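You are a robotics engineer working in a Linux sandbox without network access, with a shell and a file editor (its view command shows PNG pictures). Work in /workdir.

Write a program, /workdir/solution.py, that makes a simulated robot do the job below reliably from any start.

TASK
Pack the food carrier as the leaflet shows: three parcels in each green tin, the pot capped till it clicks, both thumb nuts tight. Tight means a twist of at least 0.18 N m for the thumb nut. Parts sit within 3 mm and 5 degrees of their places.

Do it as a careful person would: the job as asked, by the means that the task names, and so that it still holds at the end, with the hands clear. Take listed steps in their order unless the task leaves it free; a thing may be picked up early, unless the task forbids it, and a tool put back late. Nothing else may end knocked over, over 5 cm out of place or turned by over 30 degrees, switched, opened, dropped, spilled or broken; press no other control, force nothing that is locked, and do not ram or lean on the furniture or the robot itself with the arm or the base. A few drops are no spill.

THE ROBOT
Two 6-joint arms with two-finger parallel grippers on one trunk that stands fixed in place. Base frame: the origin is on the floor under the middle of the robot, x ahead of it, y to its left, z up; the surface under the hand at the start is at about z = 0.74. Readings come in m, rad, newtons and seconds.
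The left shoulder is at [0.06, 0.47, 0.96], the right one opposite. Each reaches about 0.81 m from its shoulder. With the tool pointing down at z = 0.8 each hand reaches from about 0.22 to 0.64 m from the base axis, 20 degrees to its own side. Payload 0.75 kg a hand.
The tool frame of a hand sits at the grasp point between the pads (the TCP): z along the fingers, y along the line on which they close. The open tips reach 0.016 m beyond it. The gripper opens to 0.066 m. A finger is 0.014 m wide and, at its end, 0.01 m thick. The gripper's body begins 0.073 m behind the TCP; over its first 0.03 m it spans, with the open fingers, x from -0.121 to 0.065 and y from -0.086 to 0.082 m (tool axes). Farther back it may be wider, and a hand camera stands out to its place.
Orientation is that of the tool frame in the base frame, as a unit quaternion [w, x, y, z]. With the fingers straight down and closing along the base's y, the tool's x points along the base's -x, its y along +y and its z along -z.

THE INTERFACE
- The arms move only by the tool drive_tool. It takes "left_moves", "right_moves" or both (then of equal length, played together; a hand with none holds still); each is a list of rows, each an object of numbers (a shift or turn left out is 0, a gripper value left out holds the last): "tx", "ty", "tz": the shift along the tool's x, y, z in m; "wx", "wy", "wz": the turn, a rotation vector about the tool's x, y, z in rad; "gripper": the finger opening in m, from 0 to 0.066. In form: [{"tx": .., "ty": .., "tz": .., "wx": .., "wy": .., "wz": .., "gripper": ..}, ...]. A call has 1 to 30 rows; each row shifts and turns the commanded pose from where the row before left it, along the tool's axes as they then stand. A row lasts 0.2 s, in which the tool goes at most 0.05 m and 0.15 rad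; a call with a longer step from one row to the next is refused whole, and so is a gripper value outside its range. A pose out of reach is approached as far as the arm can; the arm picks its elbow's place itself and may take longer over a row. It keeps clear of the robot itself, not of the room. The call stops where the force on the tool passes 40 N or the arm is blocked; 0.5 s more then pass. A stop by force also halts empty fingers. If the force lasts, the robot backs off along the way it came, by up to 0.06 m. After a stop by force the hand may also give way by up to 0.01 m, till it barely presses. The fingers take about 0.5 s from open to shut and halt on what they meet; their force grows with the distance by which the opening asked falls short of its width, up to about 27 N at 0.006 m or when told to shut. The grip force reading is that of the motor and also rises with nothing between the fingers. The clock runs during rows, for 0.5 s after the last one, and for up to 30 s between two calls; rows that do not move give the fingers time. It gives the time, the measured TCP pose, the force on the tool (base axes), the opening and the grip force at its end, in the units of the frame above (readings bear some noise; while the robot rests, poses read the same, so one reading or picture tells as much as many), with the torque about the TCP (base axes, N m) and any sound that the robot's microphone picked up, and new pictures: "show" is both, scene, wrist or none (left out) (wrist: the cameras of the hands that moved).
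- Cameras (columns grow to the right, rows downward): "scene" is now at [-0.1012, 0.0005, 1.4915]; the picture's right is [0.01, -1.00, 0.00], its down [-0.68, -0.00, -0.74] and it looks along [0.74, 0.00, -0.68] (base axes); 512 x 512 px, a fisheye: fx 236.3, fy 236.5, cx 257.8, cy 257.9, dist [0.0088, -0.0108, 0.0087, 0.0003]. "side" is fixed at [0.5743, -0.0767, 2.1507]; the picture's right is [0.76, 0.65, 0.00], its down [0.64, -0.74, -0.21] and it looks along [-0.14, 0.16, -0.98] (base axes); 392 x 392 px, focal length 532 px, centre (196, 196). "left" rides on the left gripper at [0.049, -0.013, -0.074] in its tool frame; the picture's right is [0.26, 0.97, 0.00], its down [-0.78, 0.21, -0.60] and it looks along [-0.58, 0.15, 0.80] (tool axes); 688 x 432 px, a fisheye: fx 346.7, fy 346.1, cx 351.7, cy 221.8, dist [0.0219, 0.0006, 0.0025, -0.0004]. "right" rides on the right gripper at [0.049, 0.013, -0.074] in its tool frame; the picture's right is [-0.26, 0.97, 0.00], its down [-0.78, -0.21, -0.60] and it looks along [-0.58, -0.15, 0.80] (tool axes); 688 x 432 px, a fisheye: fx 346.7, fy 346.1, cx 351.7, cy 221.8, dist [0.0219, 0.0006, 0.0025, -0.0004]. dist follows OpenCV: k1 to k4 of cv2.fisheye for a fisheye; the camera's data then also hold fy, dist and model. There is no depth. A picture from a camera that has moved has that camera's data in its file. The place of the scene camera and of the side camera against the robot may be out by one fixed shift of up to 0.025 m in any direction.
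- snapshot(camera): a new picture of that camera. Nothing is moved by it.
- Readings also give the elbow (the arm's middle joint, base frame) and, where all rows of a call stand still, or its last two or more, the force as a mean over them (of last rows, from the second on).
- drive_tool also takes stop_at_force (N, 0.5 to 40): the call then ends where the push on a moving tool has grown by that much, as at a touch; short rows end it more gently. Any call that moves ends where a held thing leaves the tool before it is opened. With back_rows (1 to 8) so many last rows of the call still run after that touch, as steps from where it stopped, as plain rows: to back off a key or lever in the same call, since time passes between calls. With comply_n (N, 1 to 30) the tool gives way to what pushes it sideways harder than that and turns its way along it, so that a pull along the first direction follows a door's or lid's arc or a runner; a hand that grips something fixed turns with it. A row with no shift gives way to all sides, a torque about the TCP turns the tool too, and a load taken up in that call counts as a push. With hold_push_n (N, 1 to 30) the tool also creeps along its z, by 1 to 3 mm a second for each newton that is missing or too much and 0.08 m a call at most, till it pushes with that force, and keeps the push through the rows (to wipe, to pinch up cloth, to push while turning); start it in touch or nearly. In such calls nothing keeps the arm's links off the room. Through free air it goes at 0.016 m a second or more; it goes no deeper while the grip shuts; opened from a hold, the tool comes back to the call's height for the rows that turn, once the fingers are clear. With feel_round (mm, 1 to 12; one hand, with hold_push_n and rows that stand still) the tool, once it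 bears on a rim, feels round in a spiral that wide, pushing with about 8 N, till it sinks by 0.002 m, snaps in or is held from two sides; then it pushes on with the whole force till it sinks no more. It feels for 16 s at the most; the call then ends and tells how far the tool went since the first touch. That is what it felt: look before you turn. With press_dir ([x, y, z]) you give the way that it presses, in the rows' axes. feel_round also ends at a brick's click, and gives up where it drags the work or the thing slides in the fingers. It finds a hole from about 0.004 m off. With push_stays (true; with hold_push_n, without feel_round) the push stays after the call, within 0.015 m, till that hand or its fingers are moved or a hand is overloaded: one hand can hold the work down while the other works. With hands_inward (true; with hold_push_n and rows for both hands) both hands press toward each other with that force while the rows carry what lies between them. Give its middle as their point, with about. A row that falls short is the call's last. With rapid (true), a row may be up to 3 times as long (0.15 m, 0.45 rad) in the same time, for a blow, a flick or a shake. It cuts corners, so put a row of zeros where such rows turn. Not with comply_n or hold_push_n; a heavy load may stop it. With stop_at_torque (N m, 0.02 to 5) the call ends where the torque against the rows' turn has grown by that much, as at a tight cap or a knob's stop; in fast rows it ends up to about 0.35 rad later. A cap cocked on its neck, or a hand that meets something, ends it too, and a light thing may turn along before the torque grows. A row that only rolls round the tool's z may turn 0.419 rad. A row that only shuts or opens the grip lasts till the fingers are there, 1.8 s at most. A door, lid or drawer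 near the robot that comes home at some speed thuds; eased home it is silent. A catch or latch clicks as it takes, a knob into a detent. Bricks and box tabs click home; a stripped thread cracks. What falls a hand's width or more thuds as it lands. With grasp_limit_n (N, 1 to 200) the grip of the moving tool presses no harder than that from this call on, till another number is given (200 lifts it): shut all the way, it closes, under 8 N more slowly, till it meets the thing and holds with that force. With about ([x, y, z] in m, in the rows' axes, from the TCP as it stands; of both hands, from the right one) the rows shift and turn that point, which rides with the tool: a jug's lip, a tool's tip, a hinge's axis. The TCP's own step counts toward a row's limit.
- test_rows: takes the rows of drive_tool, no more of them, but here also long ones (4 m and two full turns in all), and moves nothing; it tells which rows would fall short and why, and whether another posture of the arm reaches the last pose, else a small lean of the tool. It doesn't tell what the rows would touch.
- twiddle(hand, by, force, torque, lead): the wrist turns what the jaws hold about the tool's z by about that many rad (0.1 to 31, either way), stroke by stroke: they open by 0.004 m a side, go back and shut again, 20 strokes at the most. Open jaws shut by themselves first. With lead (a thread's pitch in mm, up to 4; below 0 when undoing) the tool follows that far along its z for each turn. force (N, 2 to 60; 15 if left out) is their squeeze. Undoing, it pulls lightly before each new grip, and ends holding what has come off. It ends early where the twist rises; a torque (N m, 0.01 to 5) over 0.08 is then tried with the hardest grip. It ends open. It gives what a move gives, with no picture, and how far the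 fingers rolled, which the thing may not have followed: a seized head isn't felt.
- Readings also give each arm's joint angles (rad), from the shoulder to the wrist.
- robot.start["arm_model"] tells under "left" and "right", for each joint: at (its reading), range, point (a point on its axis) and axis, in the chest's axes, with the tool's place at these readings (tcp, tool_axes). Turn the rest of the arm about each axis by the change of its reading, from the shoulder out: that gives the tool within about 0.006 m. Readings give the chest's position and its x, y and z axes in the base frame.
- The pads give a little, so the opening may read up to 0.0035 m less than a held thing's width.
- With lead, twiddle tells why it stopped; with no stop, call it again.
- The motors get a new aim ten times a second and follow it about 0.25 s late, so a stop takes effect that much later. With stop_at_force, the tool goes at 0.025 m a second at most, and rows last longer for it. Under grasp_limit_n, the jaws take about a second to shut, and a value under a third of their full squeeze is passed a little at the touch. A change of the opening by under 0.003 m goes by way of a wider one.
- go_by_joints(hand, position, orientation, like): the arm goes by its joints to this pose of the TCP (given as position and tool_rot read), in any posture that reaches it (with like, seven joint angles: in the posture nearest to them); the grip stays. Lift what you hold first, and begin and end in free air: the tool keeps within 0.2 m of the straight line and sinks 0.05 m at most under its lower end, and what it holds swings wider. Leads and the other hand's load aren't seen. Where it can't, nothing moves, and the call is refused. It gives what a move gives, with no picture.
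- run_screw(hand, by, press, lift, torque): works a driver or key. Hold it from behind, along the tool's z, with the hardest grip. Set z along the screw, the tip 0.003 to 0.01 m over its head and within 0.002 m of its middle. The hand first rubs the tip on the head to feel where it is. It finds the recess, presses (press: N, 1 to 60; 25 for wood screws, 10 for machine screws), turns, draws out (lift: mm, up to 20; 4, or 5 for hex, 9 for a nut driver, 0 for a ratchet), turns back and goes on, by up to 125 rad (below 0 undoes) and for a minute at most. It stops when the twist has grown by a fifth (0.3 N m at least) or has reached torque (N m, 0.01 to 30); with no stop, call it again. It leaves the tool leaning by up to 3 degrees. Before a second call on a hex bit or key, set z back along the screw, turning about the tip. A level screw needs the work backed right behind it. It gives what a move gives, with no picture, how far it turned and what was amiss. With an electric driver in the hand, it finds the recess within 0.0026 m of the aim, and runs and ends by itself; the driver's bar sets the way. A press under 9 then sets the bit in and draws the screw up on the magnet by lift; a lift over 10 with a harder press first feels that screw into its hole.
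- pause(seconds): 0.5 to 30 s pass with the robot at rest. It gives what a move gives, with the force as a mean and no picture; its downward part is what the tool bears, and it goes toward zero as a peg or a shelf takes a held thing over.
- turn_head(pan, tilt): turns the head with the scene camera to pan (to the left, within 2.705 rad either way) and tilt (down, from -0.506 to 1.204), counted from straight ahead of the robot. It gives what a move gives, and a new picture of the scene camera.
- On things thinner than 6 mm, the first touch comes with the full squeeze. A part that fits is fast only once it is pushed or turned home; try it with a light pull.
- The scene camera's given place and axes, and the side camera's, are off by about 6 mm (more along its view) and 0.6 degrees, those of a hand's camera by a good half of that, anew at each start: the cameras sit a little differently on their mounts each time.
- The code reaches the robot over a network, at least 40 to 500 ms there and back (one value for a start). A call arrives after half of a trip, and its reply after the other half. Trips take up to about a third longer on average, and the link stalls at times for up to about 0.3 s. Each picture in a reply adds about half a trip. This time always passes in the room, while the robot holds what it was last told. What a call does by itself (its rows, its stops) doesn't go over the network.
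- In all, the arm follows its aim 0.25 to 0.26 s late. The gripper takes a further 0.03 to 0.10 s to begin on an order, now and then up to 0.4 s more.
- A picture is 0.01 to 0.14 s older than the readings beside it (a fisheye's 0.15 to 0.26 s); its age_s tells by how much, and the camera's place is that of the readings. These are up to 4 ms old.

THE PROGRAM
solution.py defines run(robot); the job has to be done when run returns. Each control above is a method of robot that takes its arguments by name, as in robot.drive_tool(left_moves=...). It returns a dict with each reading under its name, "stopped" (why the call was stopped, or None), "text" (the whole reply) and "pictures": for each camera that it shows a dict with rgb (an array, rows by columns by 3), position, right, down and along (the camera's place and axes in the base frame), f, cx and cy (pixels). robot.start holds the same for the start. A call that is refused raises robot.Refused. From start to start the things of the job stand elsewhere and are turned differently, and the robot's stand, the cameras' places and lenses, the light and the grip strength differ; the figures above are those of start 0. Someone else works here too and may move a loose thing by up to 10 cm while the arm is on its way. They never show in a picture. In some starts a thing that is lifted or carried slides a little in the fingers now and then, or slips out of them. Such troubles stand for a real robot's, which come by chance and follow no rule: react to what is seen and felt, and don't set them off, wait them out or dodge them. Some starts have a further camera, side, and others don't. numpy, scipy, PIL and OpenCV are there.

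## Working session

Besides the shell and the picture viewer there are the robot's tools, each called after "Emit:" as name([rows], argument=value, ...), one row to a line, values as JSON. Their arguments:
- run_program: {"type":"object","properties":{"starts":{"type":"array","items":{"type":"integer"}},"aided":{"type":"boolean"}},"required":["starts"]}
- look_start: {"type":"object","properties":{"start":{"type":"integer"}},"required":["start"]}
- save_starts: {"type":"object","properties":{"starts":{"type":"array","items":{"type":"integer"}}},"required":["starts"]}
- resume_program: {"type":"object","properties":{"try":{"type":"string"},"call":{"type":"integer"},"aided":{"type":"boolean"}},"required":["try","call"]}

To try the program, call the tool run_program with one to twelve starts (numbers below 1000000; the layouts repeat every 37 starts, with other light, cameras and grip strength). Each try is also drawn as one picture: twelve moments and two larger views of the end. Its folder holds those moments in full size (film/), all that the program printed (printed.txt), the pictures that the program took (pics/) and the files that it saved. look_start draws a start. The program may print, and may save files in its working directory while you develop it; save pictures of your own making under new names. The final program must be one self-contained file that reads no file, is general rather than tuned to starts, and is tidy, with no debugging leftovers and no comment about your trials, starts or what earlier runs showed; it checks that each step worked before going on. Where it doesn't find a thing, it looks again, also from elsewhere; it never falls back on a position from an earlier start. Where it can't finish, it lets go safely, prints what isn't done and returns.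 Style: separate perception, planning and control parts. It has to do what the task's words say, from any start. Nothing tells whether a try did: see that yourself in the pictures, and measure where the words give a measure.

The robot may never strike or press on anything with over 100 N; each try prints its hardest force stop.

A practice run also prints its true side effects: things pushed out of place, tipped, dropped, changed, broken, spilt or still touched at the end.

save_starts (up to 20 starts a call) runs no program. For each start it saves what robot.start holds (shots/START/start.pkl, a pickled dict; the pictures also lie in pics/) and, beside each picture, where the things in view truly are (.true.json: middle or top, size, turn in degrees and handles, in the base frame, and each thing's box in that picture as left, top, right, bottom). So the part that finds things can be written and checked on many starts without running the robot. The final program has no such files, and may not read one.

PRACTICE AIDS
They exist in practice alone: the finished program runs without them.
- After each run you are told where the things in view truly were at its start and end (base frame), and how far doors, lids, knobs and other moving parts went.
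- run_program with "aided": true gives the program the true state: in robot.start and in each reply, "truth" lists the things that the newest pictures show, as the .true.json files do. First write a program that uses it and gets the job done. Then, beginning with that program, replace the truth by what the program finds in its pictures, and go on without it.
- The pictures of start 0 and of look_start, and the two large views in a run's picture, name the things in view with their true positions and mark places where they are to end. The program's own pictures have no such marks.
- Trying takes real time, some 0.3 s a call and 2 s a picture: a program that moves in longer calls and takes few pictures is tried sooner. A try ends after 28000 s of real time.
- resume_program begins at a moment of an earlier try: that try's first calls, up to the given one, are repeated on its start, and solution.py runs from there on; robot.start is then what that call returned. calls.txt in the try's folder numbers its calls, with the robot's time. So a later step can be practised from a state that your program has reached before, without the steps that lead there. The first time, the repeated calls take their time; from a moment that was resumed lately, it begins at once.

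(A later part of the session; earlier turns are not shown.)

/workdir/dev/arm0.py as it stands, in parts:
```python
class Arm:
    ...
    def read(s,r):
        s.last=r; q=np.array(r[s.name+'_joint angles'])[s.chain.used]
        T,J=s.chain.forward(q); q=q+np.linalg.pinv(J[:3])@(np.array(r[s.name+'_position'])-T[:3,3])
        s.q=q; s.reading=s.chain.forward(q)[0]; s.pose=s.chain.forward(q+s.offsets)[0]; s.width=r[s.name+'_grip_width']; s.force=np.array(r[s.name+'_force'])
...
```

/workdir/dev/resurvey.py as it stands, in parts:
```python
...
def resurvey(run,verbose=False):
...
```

```bash
cd /workdir && cat src/m_arm.py src/g_track.py; cat dev/hooks.py
```

```text
# ======================================================================================
# Control: moving an arm
# ======================================================================================

class Trouble(Exception):
    """A step did not go as planned."""


class Missing(Exception):
    """A part is nowhere to be seen."""


class Arm:
    """Moves one arm along true poses of its tool, and keeps what it last reported."""

    ROW_KEYS = ('tx', 'ty', 'tz', 'wx', 'wy', 'wz')
    ROW_SHIFT, ROW_TURN, MOST_ROWS = 28 * MM, 0.09, 30
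    EASING = (0.57, 0.86, 1.0)

    def __init__(self, robot, name):
        start = robot.start
        self.robot, self.name, self.clicks = robot, name, 0
        chest = pose(start['chest position'], Rotation.from_matrix(np.array(start['chest axes']).T).as_matrix())
        self.chain = Chain(start['arm_model'][name], chest)
        self._read(start)
        self.camera = HandCamera(self.chain, start['pictures'][name], self.joints)
        self.aim, self.lead = self.joints, np.zeros(6)

    def _read(self, reply):
        joints = np.array(reply[f'{self.name}_joint angles'])[self.chain.used]
        tool, jacobian = self.chain.forward(joints)
        self.joints = joints + np.linalg.pinv(jacobian[:3]) @ (reply[f'{self.name}_position'] - tool[:3, 3])
        self.opening, self.squeeze = reply[f'{self.name}_grip_width'], reply[f'{self.name}_finger_force']
        self.stopped = reply.get('stopped') or ('fell short' if 'hand out of reach' in reply.get('text', '') else None)
        self.clicks += any(sound in str(reply.get('heard')) for sound in ('snap', 'click'))
        self.bearing = reply[f'{self.name}_force'][2]
        self.twist = -dot(np.array(reply[f'{self.name}_wrist_torque']), tool[:3, 2])
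        self.force, self.text = np.array(reply[f'{self.name}_force']), reply.get('text', '')  #dev

    @property
    def pose(self):
        return self.chain.true_forward(self.joints)[0]

    @property
    def aimed(self):
        return self.chain.true_forward(self.aim)[0]

    def rebase(self):
        """From now on, moves are counted from where the tool has got to."""
        self.aim = self.joints

    def _span(self, step):
        """How many rows a step takes at the full pace."""
        return max(np.linalg.norm(step[:3]) / self.ROW_SHIFT, np.linalg.norm(step[3:]) / self.ROW_TURN, 1e-6)

    def _spaced(self, leg, pace):
        """The poses of a leg, one a row, with a gentle start and stop."""
        steps = [difference(b, a) for a, b in zip(leg, leg[1:])]
        way = np.r_[0, np.cumsum([self._span(step) for step in steps])]
        shares = np.linspace(0, 1, int(np.ceil(way[-1] / pace)) + 1)[1:]
        places = np.interp(way[-1] * shares * (0.3 + 0.7 * shares * (3 - 2 * shares)), way, np.arange(len(leg)))
        return [nudged(leg[k], steps[k] * (place - k)) for place in places for k in [min(int(place), len(steps) - 1)]]

    def _command(self, joints, lead):
        """The pose to ask for. Friction makes each joint trail, the shoulder more the farther the arm reaches."""
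        reach = flat_distance(self.chain.forward(joints)[0][:3, 3], self.chain.shoulder)
        return self.chain.forward(joints + lead * np.array([0.1, 0.1 + 1.35 * reach, 0.4, 0.08, 0.2, 0.12]) * DEG)[0]

    def _commands(self, legs, pace):
        """The poses to ask for along these legs, each a list of poses, and the aim and lead that they leave."""
        aim, lead, tool = self.aim, self.lead, self.aimed
        commands = [self._command(aim, lead)]
        for leg in legs:
            for tool in self._spaced([tool, *leg], pace):
                joints = self.chain.solve(tool, aim)
                if joints is None or np.abs(joints - aim).max() > 0.45:
                    raise Trouble(f'the {self.name} arm has no smooth way there')
                aim, lead = joints, np.clip(lead + (joints - aim) / (0.05 * DEG), -1, 1)
                last = commands[-1]
                step = difference(self._command(aim, lead), last)
                count = int(np.ceil(self._span(step) / (1.4 * pace)))
                commands += [nudged(last, step * share) for share in np.linspace(0, 1, count + 1)[1:]]
        step = difference(commands[-1], commands[-2])
        commands[-1:] = [nudged(commands[-2], step * share) for share in self.EASING]
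        return commands, aim, lead

    def _rows(self, commands):
        steps = [inverse(a) @ b for a, b in zip(commands, commands[1:])]
        return [dict(zip(self.ROW_KEYS, map(float, np.r_[step[:3, 3], rotvec_of(step)]))) for step in steps]

    def reaches(self, *legs):
        """Whether the robot says that it can follow these legs."""
        try:
            commands = self._commands(legs, 1.0)[0]
            picks = np.unique(np.rint(np.linspace(0, len(commands) - 1, self.MOST_ROWS + 1)).astype(int))
            reply = self.robot.test_rows(**{f'{self.name}_moves': self._rows([commands[k] for k in picks])})
        except (Trouble, self.robot.Refused):
            return False
        note('test', reply['text'][:300] if 'every row is in reach' not in reply['text'] else 'ok')  #dev
        return 'every row is in reach' in reply['text']

    def _drive(self, rows, **options):
        for first in range(0, len(rows), self.MOST_ROWS):
            try:
                self._read(self.robot.drive_tool(**{f'{self.name}_moves': rows[first:first + self.MOST_ROWS]}, **options))
            except self.robot.Refused as refusal:
                self.stopped = f'was refused: {refusal}'
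            note_move(self)  #dev
            if self.stopped:
                self.rebase()
                break

    def follow(self, *legs, pace=1.0, opening=None, **options):
        commands, self.aim, self.lead = self._commands(legs, pace)
        rows = self._rows(commands)
        if opening is not None:
            rows[0]['gripper'] = opening
        self._drive(rows + [{}], **options)

    def move(self, *goals, **options):
        self.follow(*([goal] for goal in goals), **options)

    def trim(self, shift):
        """Shifts the pose that is asked for, with no regard to friction."""
        self._drive([dict(zip(self.ROW_KEYS, map(float, shift @ self.pose[:3, :3])))])

    def relax(self):
        """Takes back what was asked for on account of friction, so that the joints do not creep on."""
        commands, self.lead = [self._command(self.aim, lead) for lead in (self.lead, np.zeros(6))], np.zeros(6)
        self._drive(self._rows(commands))
        self.rebase()

    def roll_to(self, angle, step=0.4, **options):
        """Turns the last joint alone."""
        count = int(np.ceil(abs(self.aim[5] - angle) / step))
        rows = [{'wz': float(self.aim[5] - angle) / count} for _ in range(count)]
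        self.aim = np.r_[self.aim[:5], angle]
        self._drive(rows + [{}], **options)

    def hold_still(self):
        """Takes new readings at rest, and counts further moves from there."""
        self._drive([{}])
        self.rebase()

    def grip(self, opening, **options):
        self._drive([{'gripper': opening}, {}], **options)

    def look(self):
        rgb = self.robot.snapshot(camera=self.name)['pictures'][self.name]['rgb']
        picture = Picture(self.camera, rgb, self.joints, self.opening)
        note_picture(picture)  #dev
        return picture


# ======================================================================================
# Perception: following the parts
# ======================================================================================

NEEDED = {FRAME: 1, GREEN_TIN: 2, SAUCE_TIN: 1, LID: 1, PARCEL: 6, POT: 1, CAP: 1, NUT: 2}


def spread_of(shift, lift, tilt, yaw):
    """How far a thing may be from where it is expected: shifts in mm, turns in degrees."""
    return np.array([shift * MM, shift * MM, lift * MM, tilt * DEG, tilt * DEG, yaw * DEG])


def refit(picture, things, spread, pivot=None, shown=None, reaches=(12, 6, 3, 3), least=0.4, rough=()):
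    """Fits things that move as one to a picture of the shown ones. Returns how well the first of those fits; at 0, nothing has changed."""
    shown = shown or things
    group = Group(things, shown[0].position if pivot is None else pivot, spread)
    if rough:
        fit([Sighting(picture, shown[0], ('rim', 'rim outside'), group)], [group], rough)
    sightings = [Sighting(picture, thing, ('tip',) if thing.kind is FRAME and k else None, group) for k, thing in enumerate(shown)]
    fit(sightings, [group], reaches)
    of_all, of_visible = sightings[0].support(within=max(2.5, picture.size_of(1.2 * MM, shown[0].position)))
    note_fit(*sightings)  #dev
    note('  fit', shown[0].kind.name, md(group.error()), 'support', of_all, of_visible)  #dev
    if of_all > least and of_visible > 0.5:
        return sightings[0].quality()
    group.move(difference(group.expected, group.pose))
    return 0.0


# Ever larger ways in which a held thing may have slid, each with the pixels over which its edges are first sought.
SLIDES = [(spread_of(0.5, 0.5, 0.4, 0.5), ()), (spread_of(1, 1.5, 0.5, 3), (16, 8)), (spread_of(1, 2, 4, 4), (24, 12, 6)),
          (spread_of(3, 6, 12, 12), (60, 40, 24, 12, 6))]


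def refit_held(picture, thing, pad):
    """Fits a thing that is held at the pad to a picture. A larger slide is believed only if it fits clearly better."""
    expected, best = thing.pose, 0.0
    for spread, rough in SLIDES:
        trial = Thing(thing.kind, expected)
        quality = refit(picture, [trial], spread, pad, reaches=(5, 3, 3), least=0.12, rough=rough)
        note('    slide', float(quality))  #dev
        if quality > 1.2 * best:
            thing.pose, best = trial.pose, quality
    return best > 0


class Scene:
    """What is known of the table: the ground, the loose parts, and the carrier, which is the frame with all that is packed."""

    def __init__(self):
        self.ground, self.loose, self.carrier = None, [], []

    @property
    def things(self):
        return self.loose + self.carrier

    @property
    def frame(self):
        return self.carrier[0]

    @property
    def tiers(self):
        return [thing for thing in self.carrier if thing.kind in ROUND_PARTS]

    @property
    def next_tier_height(self):
        return FIRST_TIER_Z + TIER_HEIGHT * (len(self.tiers) - 1)

    def chart(self, survey):
        things = survey.settle()
        self.ground = Ground(survey.pictures, things)
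        note('found', [(t.kind.name, t.votes) for t in things])  #dev
        for kind, count in NEEDED.items():
            self.loose += [thing for thing in things if thing.kind is kind and not self.ground.behind_leaflet(thing.position)][:count]
        for thing in self.loose:
            if thing.kind not in ROUND_PARTS:
                thing.pose = at_height(thing.pose, self.ground.level(thing.position))

    def pack(self, thing):
        self.loose.remove(thing)
        self.carrier.append(thing)

    def level(self, kind, point):
        """The height at which a thing of this kind would lie at this spot."""
        if self.carrier:
            foot, top = self.frame.position[2], self.carrier[-1]
            if kind in ROUND_PARTS and flat_distance(point, self.frame.position) < 20 * MM:
                return foot + self.next_tier_height
            if kind is NUT and flat_distance(point, apply(self.frame.pose, RODS)).min() < 12 * MM:
                return foot + (NUT_SEAT_Z + NUT_START_Z) / 2
            if kind is CAP and top.kind is POT and flat_distance(point, top.position) < 25 * MM:
                return top.position[2] + CAP_SEAT_Z
        floors = [thing.position[2] + (S.lid_top_z if thing.kind is LID else TIN_FLOOR_Z) for thing in self.things
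                  if thing.kind in ROUND_PARTS and kind not in ROUND_PARTS and flat_distance(point, thing.position) < S.bead_r]
        return max([TABLE_Z if kind in ROUND_PARTS else float(self.ground.level(point)), *floors])

    def discover(self, picture, kind, near):
        """The unknown thing of this kind that the picture shows nearest to a point, or None."""
        found = []
        for foot in {TABLE_Z, self.level(kind, near)}:
            for sighting in detect(picture, [kind], ROUGHLY_ON_TABLE, foot):
                spot = picture.on_plane(sighting.middle, sighting.thing.position[2] + kind.level)
                level = self.level(kind, spot)
                spot = picture.on_plane(sighting.middle, level + kind.level)
                thing = Thing(kind, upright(*spot[:2], level, yaw_of(sighting.thing.pose)))
                known = any(np.linalg.norm(other.position - thing.position) < 15 * MM for other in self.things
                            if other.kind is kind or {other.kind, kind} == {POT, CAP} and other in self.loose)
                if not known and not self.ground.behind_leaflet(spot):
                    found.append(thing)
        for thing in sorted(found, key=lambda thing: flat_distance(thing.position, near)):
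            if kind.yaw_marks:
                find_yaw(thing, [picture])
            if refit(picture, [thing], spread_of(3, 0.5, 0.2, 5), reaches=(6, 3, 3)):
                return thing
        return None

    def has_moved(self, picture):
        """Whether a picture that shows a part of the carrier proves that it has gone. Else its pose is refined."""
        shown = self.tiers[-1:] + self.tiers[:-1][:1]
        if refit(picture, self.carrier, spread_of(1, 0.1, 0.01, 0.01), shown=shown, least=0.08, reaches=(6, 3, 3)):
            return False
        sighting = Sighting(picture, shown[0], ('rim',))
        sighting.measure(4)
        return sighting.visible.mean() > 0.3 and sighting.support(within=3)[1] < 0.25

    def follow_carrier(self, picture):
        """Whether the picture shows the carrier from above. Its pose is brought up to date."""
        covers = [thing for thing in self.loose if thing.kind in ROUND_PARTS and flat_distance(thing.position, self.frame.position) < 20 * MM]
        things, tiers = self.carrier + covers, self.tiers + covers
        top, shown = tiers[-1], tiers[-1:] + tiers[:-1][:1]
        if refit(picture, things, spread_of(3, 0.1, 0.02, 2), shown=shown):
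            return True
        for sighting in detect(picture, [top.kind], foot=top.position[2]):
            if flat_distance(sighting.thing.position, top.position) < 0.12:
                find_yaw(sighting.thing, [picture])
                turned = wrapped(yaw_of(sighting.thing.pose) - yaw_of(top.pose), np.pi)
                Group(things, top.position, None).move(np.r_[(sighting.thing.position - top.position)[:2], 0, 0, 0, turned])
                return refit(picture, things, spread_of(3, 0.1, 0.02, 2), shown=shown)
        return False

    def follow_rods(self, picture):
        """Corrects the carrier's pose by the tips of its rods alone."""
        group = Group(self.carrier, self.frame.position, spread_of(1, 0.1, 0.01, 0.7))
        sighting = Sighting(picture, self.frame, ('tip',), group)
        fit([sighting], [group], (4, 3, 3))
        note_fit(sighting)  #dev
        note('  rods', md(group.error()), sighting.support('tip'))  #dev

# ---- development hooks
import pickle, io, base64, zlib, time, traceback
np.set_printoptions(precision=1,suppress=True,linewidth=220)
class Dev: robot=None; lines=[]; pictures=[]; base=0; saves={}; t0=0
class Logged:
    def __init__(s,robot): s._r=robot; s.start=robot.start; s.Refused=robot.Refused; s.log=[('start',{},robot.start)]
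    def __getattr__(s,name):
        f=getattr(s._r,name)
        def g(**kw):
            r=f(**kw); s.log.append((name,kw,{k:v for k,v in r.items() if k!='pictures'})); return r
        return g
def calls(): return Dev.base+len(Dev.robot.log)-1 if Dev.robot else 0
def note(*a): Dev.lines.append(f'{calls():3d} '+' '.join(f'{x:.2f}' if isinstance(x,float) else str(x) for x in a))
def md(d): return np.asarray(d)/([MM]*3+[DEG]*3)
def note_move(a):
    extra=[l[:200] for l in odd_lines(a.text) if not l.startswith('stop')]
    note(' ',a.name[0],'p',a.pose[:3,3]*1e3,'e',md(difference(a.pose,a.aimed)),'F',a.force,'w',a.opening*1e3,a.stopped or '',*extra)
def note_picture(p): p.i=calls(); p.marks=[]; p.state=[]; Dev.pictures.append(p)
def note_fit(*sightings):
    for s in sightings:
        if getattr(s.picture,'state',None) is not None and s.thing: s.picture.state.append((s.thing.kind.name,s.thing.pose.copy()))
        if hasattr(s.picture,'marks'): s.picture.marks.append((s.picture.project(apply(s.placed,s.points)),(s.weights>0.25)&(np.abs(s.misses())<1.5),s.visible))
def truth_of(kind,near):
    names={'carrier frame':FRAME,'ribbed tin':GREEN_TIN,'sauce tin':SAUCE_TIN,'carrier lid':LID,'steamed leaf parcel':PARCEL,'chilli paste pot':POT,'pot cap':CAP,'thumb nut':NUT}
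    T=[r['truth'] for n,k,r in Dev.robot.log if r.get('truth')]
    c=[t for t in (T[-1] if T else []) if names.get(t['name']) is kind and np.linalg.norm(np.subtract(t['centre'],near))<0.09]
    return min(c,key=lambda t:np.linalg.norm(np.subtract(t['centre'],near))) if c else None
def note_thing(tag,th,*more):
    c=apply(th.pose,(0,0,th.kind.height/2)); t=truth_of(th.kind,c)
    e='' if t is None else f"err {(c-t['centre'])*1e3} yaw {wrapped(yaw_of(th.pose)/DEG-t['yaw'],180):.1f} truetilt {t['tilt']}"
    note(tag,th.kind.name,th.position*1e3,f'yaw {yaw_of(th.pose)/DEG:.1f} tilt {tilt_of(th.pose)/DEG:.1f}',e,*more)
class Saver(pickle.Pickler):
    def persistent_id(s,o):
        if isinstance(o,type) and globals().get(o.__name__) is o and o.__module__==Dev.__module__: return ('g',o.__name__)
        if isinstance(o,Kind): return ('k',o.name)
        if isinstance(o,Logged): return ('r','')
        if isinstance(o,Picture): return ('n','')
    def reducer_override(s,o):
        if type(o).__module__==Dev.__module__ and not isinstance(o,type) and hasattr(o,'__dict__'): return object.__new__,(type(o),),o.__dict__
        return NotImplemented
class Loader(pickle.Unpickler):
    def persistent_load(s,p): return {'g':lambda:globals()[p[1]],'k':lambda:[k for k in KINDS if k.name==p[1]][0],'r':lambda:Dev.robot,'n':lambda:None}[p[0]]()
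def frozen(o):
    b=io.BytesIO(); Saver(b).dump(o); return b.getvalue()
def thawed(b): return Loader(io.BytesIO(b)).load()
def checkpoint(name,job):
    Dev.saves[calls()]=(name,frozen(job)); note('== checkpoint',name,'t',Dev.robot.log[-1][2].get('time_s',''),'cpu',time.process_time()-Dev.t0)
def dump():
    open('notes.txt','w').write('\n'.join(Dev.lines)+'\n')
    pics=[dict(i=p.i,h='left' if p.camera.chain.shoulder[1]>0 else 'right',jpg=cv2.imencode('.png',p.rgb)[1].tobytes(),joints=p.joints,opening=p.opening,marks=p.marks,state=p.state,white=p.white) for p in Dev.pictures]
    for k in range(0,len(pics),60): pickle.dump(pics[k:k+60],open(f'pics{k//60}.pkl','wb'))
    pickle.dump(dict(pics=[],saves=Dev.saves,log=[(n,k,{a:b for a,b in r.items() if a!='pictures'}) for n,k,r in Dev.robot.log],base=Dev.base),open('log.pkl','wb'))
real_run=globals().get('run')
def run(robot):
    Dev.robot=Logged(robot); Dev.t0=time.process_time()
    try: (globals().get('body') or real_run)(Dev.robot)
    except Exception: note(traceback.format_exc()); print(calls(),[l for l in Dev.lines if 'checkpoint' in l][-1:],traceback.format_exc().splitlines()[-1])
    finally: dump()
def odd_lines(text):
    import re
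    return [l for l in text.split('\n') if not re.match(r'(left|right)_(pos|tool|force|wrist|grip|finger|joint|elbow|mean)|time_s|chest|head pan|.*joints allow',l)]
def truths(*names):
    T=[r['truth'] for n,k,r in Dev.robot.log if r.get('truth')]
    return ' '.join(f"{t['name'][-3:]}{[round(x*1e3) for x in t['centre']]}y{t['yaw']:.0f}t{t['tilt']}" for t in (T[-1] if T else []) if t['name'] in names and t['centre'][2]>0.8)
```

```bash
cd /workdir && export OMP_NUM_THREADS=1 OPENBLAS_NUM_THREADS=1; cat > /tmp/a.py <<'E'
__file__='x'
exec(open('/workdir/dev/resurvey.py').read())
job,sv,T=resurvey('27_201',True)
for t in T: print(t['name'],t['centre'],t.get('yaw'))
for g in sv.groups: print(g[0].thing.kind.name,np.round(g[0].thing.position,3),[s.picture.i for s in g])
E
python3 /tmp/a.py 2>&1 | cut -c1-260 | tail -60
```

```text
37 [('fra', 4), ('gre', 3), ('yel', 4), ('par', 5), ('par', 4), ('par', 1), ('par', 2), ('par', 1), ('pot', 1), ('pot', 3), ('pot', 1), ('cap', 1), ('cap', 1), ('cap', 3), ('thu', 1), ('thu', 1), ('pot', 1), ('gre', 4), ('thu', 1), ('thu', 1), ('thu', 1), ('th
40 [('fra', 4), ('gre', 3), ('yel', 4), ('par', 6), ('par', 4), ('par', 1), ('par', 2), ('par', 1), ('pot', 1), ('pot', 3), ('pot', 1), ('cap', 1), ('cap', 1), ('cap', 3), ('thu', 1), ('thu', 1), ('pot', 1), ('gre', 4), ('thu', 1), ('thu', 1), ('thu', 1), ('th
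43 [('fra', 4), ('gre', 3), ('yel', 4), ('par', 7), ('par', 4), ('par', 1), ('par', 3), ('par', 1), ('pot', 1), ('pot', 4), ('pot', 1), ('cap', 1), ('cap', 1), ('cap', 4), ('thu', 1), ('thu', 1), ('pot', 1), ('gre', 4), ('thu', 1), ('thu', 1), ('thu', 1), ('th
46 [('fra', 4), ('gre', 3), ('yel', 4), ('par', 7), ('par', 4), ('par', 1), ('par', 4), ('par', 1), ('pot', 1), ('pot', 5), ('pot', 1), ('cap', 1), ('cap', 1), ('cap', 5), ('thu', 1), ('thu', 1), ('pot', 1), ('gre', 4), ('thu', 1), ('thu', 1), ('thu', 1), ('th
27_201 mean [ 9.1  3.9 -0.2] max dev [1.3 1.2 0.3] tray [-62.1   6.1] 6 [0.64, 0.58] minvotes [(2, 'fra'), (2, 'par')] extra 9 MISSED [('parcel', [0.306, -0.011]), ('parcel', [0.45, -0.261]), ('parcel', [0.265, -0.092]), ('parcel', [0.593, -0.263]), ('parcel',
carrier frame [0.29, 0.214, 0.809] -98.0
ribbed tin [0.276, 0.422, 0.759] -91.0
steamed leaf parcel [0.246, -0.005, 0.753] -93.0
steamed leaf parcel [0.306, -0.011, 0.753] -100.0
steamed leaf parcel [0.45, -0.261, 0.749] -92.0
ribbed tin [0.52, 0.459, 0.759] -41.0
steamed leaf parcel [0.265, -0.092, 0.753] 144.0
steamed leaf parcel [0.593, -0.263, 0.749] 4.0
steamed leaf parcel [0.356, -0.111, 0.753] -98.0
sauce tin [0.47, 0.196, 0.759] -88.0
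chilli paste pot [0.287, -0.216, 0.753] -174.0
carrier lid [0.486, -0.025, 0.762] -90.0
pot cap [0.369, -0.239, 0.745] -94.0
thumb nut [0.51, -0.204, 0.748] -14.0
thumb nut [0.298, -0.335, 0.748] -145.0
parcel tray [0.301, -0.058, 0.745] -96.0
press leg [0.454, -0.475, 0.79] -90.0
leaflet [0.651, 0.12, 0.873] -90.0
bean paste block [0.359, 0.705, 0.761] -90.0
frame [0.3 0.2 0.7] [5, 8, 14, 23]
green tin [0.3 0.4 0.7] [5, 14, 23]
yellow tin [0.5 0.2 0.7] [5, 8, 20, 23]
parcel [ 0.3 -0.   0.7] [5, 8, 20, 28, 37, 40, 43]
parcel [ 0.3 -0.   0.7] [5, 8, 14, 20]
parcel [ 0.4 -0.1  0.7] [5]
parcel [ 0.3 -0.1  0.7] [28, 37, 43, 46]
parcel [ 0.3 -0.1  0.7] [5]
pot [ 0.3 -0.2  0.7] [5]
pot [ 0.3 -0.2  0.7] [28, 34, 37, 43, 46]
pot [0.2 0.7 0.7] [5]
cap [0.2 0.7 0.7] [5]
cap [ 0.4 -0.2  0.7] [5]
cap [ 0.3 -0.2  0.7] [28, 34, 37, 43, 46]
thumb nut [0.7 0.1 0.7] [5]
thumb nut [0.7 0.1 0.7] [28]
pot [0.7 0.1 0.7] [8]
green tin [0.5 0.5 0.7] [11, 14, 17, 23]
thumb nut [0.2 0.8 0.7] [14]
thumb nut [0.5 0.3 0.7] [17]
thumb nut [0.7 0.  0.7] [20]
thumb nut [0.7 0.1 0.7] [20]
thumb nut [0.5 0.3 0.7] [23]
parcel [ 0.4 -0.2  0.7] [28, 31, 34, 37, 46]
parcel [ 0.6 -0.2  0.7] [28, 31, 34, 37, 40, 43, 46]
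cap [ 0.2 -0.2  0.7] [28]
thumb nut [ 0.3 -0.3  0.7] [28, 43]
lid [0.4 0.  0.7] [31, 34, 37, 40, 43]
thumb nut [ 0.5 -0.2  0.7] [31, 34, 37, 43, 46]
thumb nut [0.4 0.2 0.7] [40]
yellow tin [0.4 0.2 0.7] [43]
parcel [ 0.2 -0.1  0.7] [43, 46]
pot [0.6 0.  0.7] [43]
cap [0.7 0.  0.7] [43]
parcel [ 0.3 -0.1  0.7] [46]
pot [0.7 0.  0.7] [46]
```

```bash
cd /workdir && cat ed.py; ls runs | tr '\n' ' '; ls runs/*/log.pkl | tr '\n' ' '; df -h . | tail -1; cat src/g_ground.py src/f_detect.py
```

```text
def sub(f,a,b):
    f=f if '/' in f else f'/workdir/src/{f}.py'
    s=open(f).read(); assert s.count(a)==1,(f,a,s.count(a)); open(f,'w').write(s.replace(a,b))
003_start0 004_start4 005_start0 006_start0 007_start0 007_start1 007_start2 008_start0 009_start0 009_start1 009_start10 009_start13 009_start16 009_start17 009_start19 009_start2 009_start4 009_start5 009_start7 009_start9 010_start0 010_start2 010_start4 011_start0 011_start4 012_start0 012_start13 012_start4 012_start7 013_start0 013_start13 013_start19 013_start7 014_start0 014_start13 014_start19 014_start4 015_start0 015_start13 015_start19 015_start4 016_start0 016_start13 017_start19 018_start0 018_start13 018_start19 018_start4 019_start0 020_start0 021_start0 022_start0 023_start10 023_start16 023_start2 023_start5 023_start7 023_start9 024_start10 024_start15 024_start33 024_start9 025_start11 025_start13 025_start2 025_start23 025_start28 025_start6 026_start111 026_start112 026_start114 026_start115 026_start116 026_start118 026_start119 026_start122 026_start123 026_start139 027_start122 027_start200 027_start201 027_start202 027_start203 027_start204 027_start205 027_start206 027_start207 027_start208 027_start209 027_start210 runs/005_start0/log.pkl runs/006_start0/log.pkl runs/007_start0/log.pkl runs/007_start1/log.pkl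 runs/007_start2/log.pkl runs/008_start0/log.pkl runs/009_start0/log.pkl runs/009_start1/log.pkl runs/009_start10/log.pkl runs/009_start13/log.pkl runs/009_start16/log.pkl runs/009_start17/log.pkl runs/009_start19/log.pkl runs/009_start2/log.pkl runs/009_start4/log.pkl runs/009_start5/log.pkl runs/009_start7/log.pkl runs/009_start9/log.pkl runs/010_start0/log.pkl runs/010_start2/log.pkl runs/010_start4/log.pkl runs/011_start0/log.pkl runs/011_start4/log.pkl runs/012_start0/log.pkl runs/012_start13/log.pkl runs/012_start7/log.pkl runs/013_start0/log.pkl runs/013_start13/log.pkl runs/013_start19/log.pkl runs/013_start7/log.pkl runs/014_start0/log.pkl runs/014_start13/log.pkl runs/014_start19/log.pkl runs/014_start4/log.pkl runs/015_start0/log.pkl runs/015_start13/log.pkl runs/015_start19/log.pkl runs/016_start0/log.pkl runs/016_start13/log.pkl runs/017_start19/log.pkl runs/019_start0/log.pkl runs/020_start0/log.pkl runs/021_start0/log.pkl runs/022_start0/log.pkl runs/026_start112/log.pkl runs/027_start122/log.pkl runs/027_start200/log.pkl runs/027_start201/log.pkl runs/027_start202/log.pkl runs/027_start203/log.pkl runs/027_start204/log.pkl runs/027_start205/log.pkl runs/027_start206/log.pkl runs/027_start207/log.pkl runs/027_start208/log.pkl runs/027_start209/log.pkl runs/027_start210/log.pkl /dev/vda        252G  2.6G   79G   4% /


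# ======================================================================================
# Perception: the bare table, the tray and the leaflet
# ======================================================================================

class Ground:
    """Where the table is bare, and where the tray and the leaflet stand."""

    CELL = 4 * MM

    def __init__(self, pictures, things):
        (left, near), (right, far) = WORK_AREA
        x, y = np.mgrid[left:right:self.CELL, near:far:self.CELL]
        self.spots = np.stack([x, y, 0 * x + TABLE_Z], -1)
        bare, seen = np.zeros((2,) + x.shape)
        for picture in pictures:
            colours, clear = picture.sample(picture.project(self.spots))
            way = self.spots - picture.eye[:3, 3]
            weight = clear * np.clip(2 + np.hypot(way[..., 0], way[..., 1]) / way[..., 2], 0, 1)
            bright, red, yellow = shades(colours)
            bare += weight * ((bright > 0.6) & (bright < min(1.25, 245 / picture.white.max())) & (np.abs(red) < 0.05) & (np.abs(yellow) < 0.08))
            seen += weight
        self.bare = bare / (seen + 0.05)
        self.leaflet = self._match(self._leaflet_pattern, np.arange(-6, 7, 2) * DEG)
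        self.tray = self._match(self._tray_pattern, np.arange(0, 180, 3) * DEG)
        self.flat = self._flat_ground(things)

    @staticmethod
    def _leaflet_pattern(x, y):
        beside = np.abs(y) - LEAFLET_HALF_WIDTH
        before = (x < 0) & (x > -16 * MM) & (beside < 0)
        flanks = (x > 0) & (x < 40 * MM) & (beside > 0) & (beside < 24 * MM)
        return (x > 0) & (x < 40 * MM) & (beside < 0), before / before.sum() + flanks / flanks.sum()

    @staticmethod
    def _tray_pattern(x, y):
        outside = np.maximum(np.abs(x) - TRAY_HALF_SIZE[0], np.abs(y) - TRAY_HALF_SIZE[1])
        return (outside < 0) & (outside > -20 * MM), (outside > 0) & (outside < 12 * MM)

    def _match(self, pattern, yaws):
        """The pose at which a pattern's inside is covered and its outside is bare."""
        x, y = np.mgrid[-60:61, -60:61] * -self.CELL
        best = (-np.inf, None)
        for yaw in yaws:
            inside, outside = pattern(x * np.cos(yaw) + y * np.sin(yaw), y * np.cos(yaw) - x * np.sin(yaw))
            score = fftconvolve(self.bare, outside / outside.sum() - inside / inside.sum(), 'same')
            if score.max() > best[0]:
                best = (score.max(), upright(*self.spots.reshape(-1, 3)[score.argmax()], yaw))
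        self.scores = getattr(self, 'scores', []) + [round(float(best[0]), 2)]  #dev
        return best[1]

    def behind_leaflet(self, points):
        x, y, _ = np.moveaxis(apply(inverse(self.leaflet), points), -1, 0)
        return (x > 0) & (np.abs(y) < LEAFLET_HALF_WIDTH + 0.4 * np.maximum(x - 40 * MM, 0))

    def inside_tray(self, points):
        """How far these points lie within the tray's outer edge."""
        return (TRAY_HALF_SIZE - np.abs(apply(inverse(self.tray), points)[..., :2])).min(-1)

    def level(self, points):
        return np.where(self.inside_tray(points) > 0, TRAY_FLOOR_Z, TABLE_Z)

    def _flat_ground(self, things):
        """Where there is nothing but the table or the tray's floor, once these things are out of the way."""
        flat = self.bare > 0.4
        for thing in things:
            flat |= flat_distance(self.spots, thing.position) < max(thing.kind.half_size) + 0.5 * min(thing.kind.height, 40 * MM) + 8 * MM
        inside = self.inside_tray(self.spots)
        flat = ((flat & (inside < -4 * MM)) | (inside > 12 * MM)) & ~self.behind_leaflet(self.spots)
        return cv2.medianBlur(flat.astype(np.uint8), 3)

    def is_flat(self, points):
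        cells = np.rint((points[..., :2] - WORK_AREA[0]) / self.CELL).astype(int).clip(0, np.array(self.flat.shape) - 1)
        return self.flat[cells[..., 0], cells[..., 1]] > 0

    def free_spots(self, radius):
        """Spots with so much flat ground round them."""
        roomy = cv2.distanceTransform(np.pad(self.flat, 1), cv2.DIST_L2, 5)[1:-1, 1:-1] * self.CELL > radius
        spots = self.spots[::3, ::3][roomy[::3, ::3]]
        spots[:, 2] = self.level(spots)
        return spots


# ======================================================================================
# Perception: finding the parts
# ======================================================================================

def shades(colours):
    """Brightness, and how red against green and how yellow against blue a colour is."""
    red, green, blue = np.moveaxis(colours, -1, 0)
    bright = (red + green + blue) / 3 + 1e-3
    return bright, (red - green) / bright, ((red + green) / 2 - blue) / bright


def is_mint(bright, red, yellow):
    return (red < -0.04) & (yellow > -0.02) & (yellow < 0.25) & (bright > 0.45) & (bright < 1.3)


def is_pale_mint(bright, red, yellow):
    return (red < -0.025) & (yellow > -0.02) & (yellow < 0.2) & (bright > 1.12)


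def is_golden(bright, red, yellow):
    return (yellow > 0.3) & (red > 0.0) & (red < 0.7 * yellow)


def is_brass(bright, red, yellow):
    return (yellow > np.where(bright > 1.3, 0.13, 0.4)) & (red > -0.03) & (red < 0.66 * yellow)


def is_steel(bright, red, yellow):
    return ((bright > 1.3) | (red > 0.025)) & (bright > 0.7) & (red > -0.02) & (red < 0.12) & (np.abs(yellow) < 0.16)


def is_leaf(bright, red, yellow):
    return (yellow > 0.19) & (red < 0.03) & (red > -0.6 * yellow) & (bright > 0.17)


def is_red(bright, red, yellow):
    return (red > 0.14) & (yellow < red)


@dataclass(frozen=True)
class Kind:
    """A kind of part. From above it shows as a patch of its colour, of this half length and width, at this height."""
    name: str
    outline: object
    has_colour: object
    half_size: tuple
    level: float
    height: float
    yaw_marks: tuple = ()

    @property
    def spread(self):
        return ON_TABLE if self.yaw_marks else ON_TABLE_OR_TRAY


EARS = ('ear', 'hole')
FRAME = Kind('frame', frame_outline, is_steel, (70 * MM,), 3 * MM, 138 * MM, ('tab',))
GREEN_TIN = Kind('green tin', ribbed_tin_outline, is_mint, (63.5 * MM,), 36 * MM, 38 * MM, EARS)
SAUCE_TIN = Kind('yellow tin', tin_outline, is_golden, (63.5 * MM,), 36 * MM, 38 * MM, EARS)
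LID = Kind('lid', lid_outline, is_pale_mint, (63 * MM,), 8 * MM, 44 * MM, EARS)
PARCEL = Kind('parcel', parcel_outline, is_leaf, (33 * MM, 15.5 * MM), 10 * MM, 17 * MM)
POT = Kind('pot', pot_outline, is_red, (22 * MM,), 24 * MM, 26 * MM)
CAP = Kind('cap', cap_outline, is_red, (28 * MM,), 8 * MM, 10 * MM)
NUT = Kind('thumb nut', nut_outline, is_brass, (14 * MM,), 12 * MM, 16 * MM)
TINS = (GREEN_TIN, SAUCE_TIN)
ROUND_PARTS = (FRAME, *TINS, LID)
KINDS = ROUND_PARTS + (PARCEL, POT, CAP, NUT)

WORK_AREA = np.array([(0.12, -0.6), (0.82, 0.8)])


class PlanView:
    """A picture as a camera in the same place would take it looking straight down."""

    WIDEST, CELL = 1.5, 1 / 110

    def __init__(self, picture):
        self.eye = picture.eye[:3, 3]
        x, y = np.mgrid[-self.WIDEST:self.WIDEST:self.CELL, -self.WIDEST:self.WIDEST:self.CELL].astype(np.float32)
        self.rays = np.stack([x, y, 0 * x - 1], -1)
        colours, clear = picture.sample(picture.project(self.eye + self.rays))
        spots = self.spots(TABLE_Z)[..., :2]
        self.clear = clear & (np.hypot(x, y) < self.WIDEST) & (spots > WORK_AREA[0]).all(2) & (spots < WORK_AREA[1]).all(2)
        self.shades = shades(colours.astype(np.float32))

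    def spots(self, z):
        return self.eye + self.rays * (self.eye[2] - z)

    def kernels(self, kind, z, yaw):
        """Masks for the inner margin of a kind's patch and for the band round it."""
        cell = self.CELL * (self.eye[2] - z)
        cells = int((max(kind.half_size) + 10 * MM) / cell)
        x, y = np.mgrid[-cells:cells + 1, -cells:cells + 1] * cell
        if len(kind.half_size) == 1:
            outside = np.hypot(x, y) - kind.half_size[0]
        else:
            along, across = x * np.cos(yaw) + y * np.sin(yaw), y * np.cos(yaw) - x * np.sin(yaw)
            outside = np.maximum(np.abs(along) - kind.half_size[0], np.abs(across) - kind.half_size[1])
        masks = (outside < -1 * MM) & (outside > -15 * MM), (outside > 1 * MM) & (outside < 7 * MM)
        return [(mask / mask.sum()).astype(np.float32) for mask in masks]

    def patches(self, kind, foot=TABLE_Z, least=0.5):
        """The poses at which a patch of this kind's colour and shape shows, best first."""
        z = foot + kind.level
        coloured = kind.has_colour(*self.shades) & self.clear
        if coloured.sum() < 20:
            return []
        layers = np.array([coloured, self.clear], np.float32)
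        yaws = [0.0] if len(kind.half_size) == 1 else np.arange(0, np.pi, 15 * DEG)
        scores = []
        for yaw in yaws:
            inner, band = (fftconvolve(layers, kernel[None], 'same', axes=(1, 2)) for kernel in self.kernels(kind, z, yaw))
            scores.append(inner[0] / np.maximum(inner[1], 0.6) - band[0] / np.maximum(band[1], 0.3))
        best, spots, found = np.max(scores, 0), self.spots(z), []
        while best.max() > least and len(found) < 10:
            cell = np.unravel_index(np.argmax(best), best.shape)
            found.append(upright(*spots[cell][:2], foot, yaws[int(np.argmax([score[cell] for score in scores]))]))
            best[np.linalg.norm(spots - spots[cell], axis=2) < 1.8 * min(kind.half_size)] = 0
        return found


def detect(picture, kinds, spread=None, foot=TABLE_Z):
    """Sightings of all things of these kinds whose outline fits the picture."""
    view, found = PlanView(picture), []
    for kind in kinds:
        for guess in view.patches(kind, foot):
            sighting = Sighting(picture, Thing(kind, guess, ON_TABLE if spread is None else spread), ('rim',))
            fit([sighting], [sighting.thing], (12, 8, 5, 3) if kind.yaw_marks else (6, 4, 3))
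            of_all, of_visible = sighting.support(within=1.5 if kind.yaw_marks else 2.5)
            if of_all > 0.45 and of_visible > 0.65:
                sighting.middle = picture.project(sighting.thing.position + UP * kind.level)
                found.append(sighting)
    return found
```

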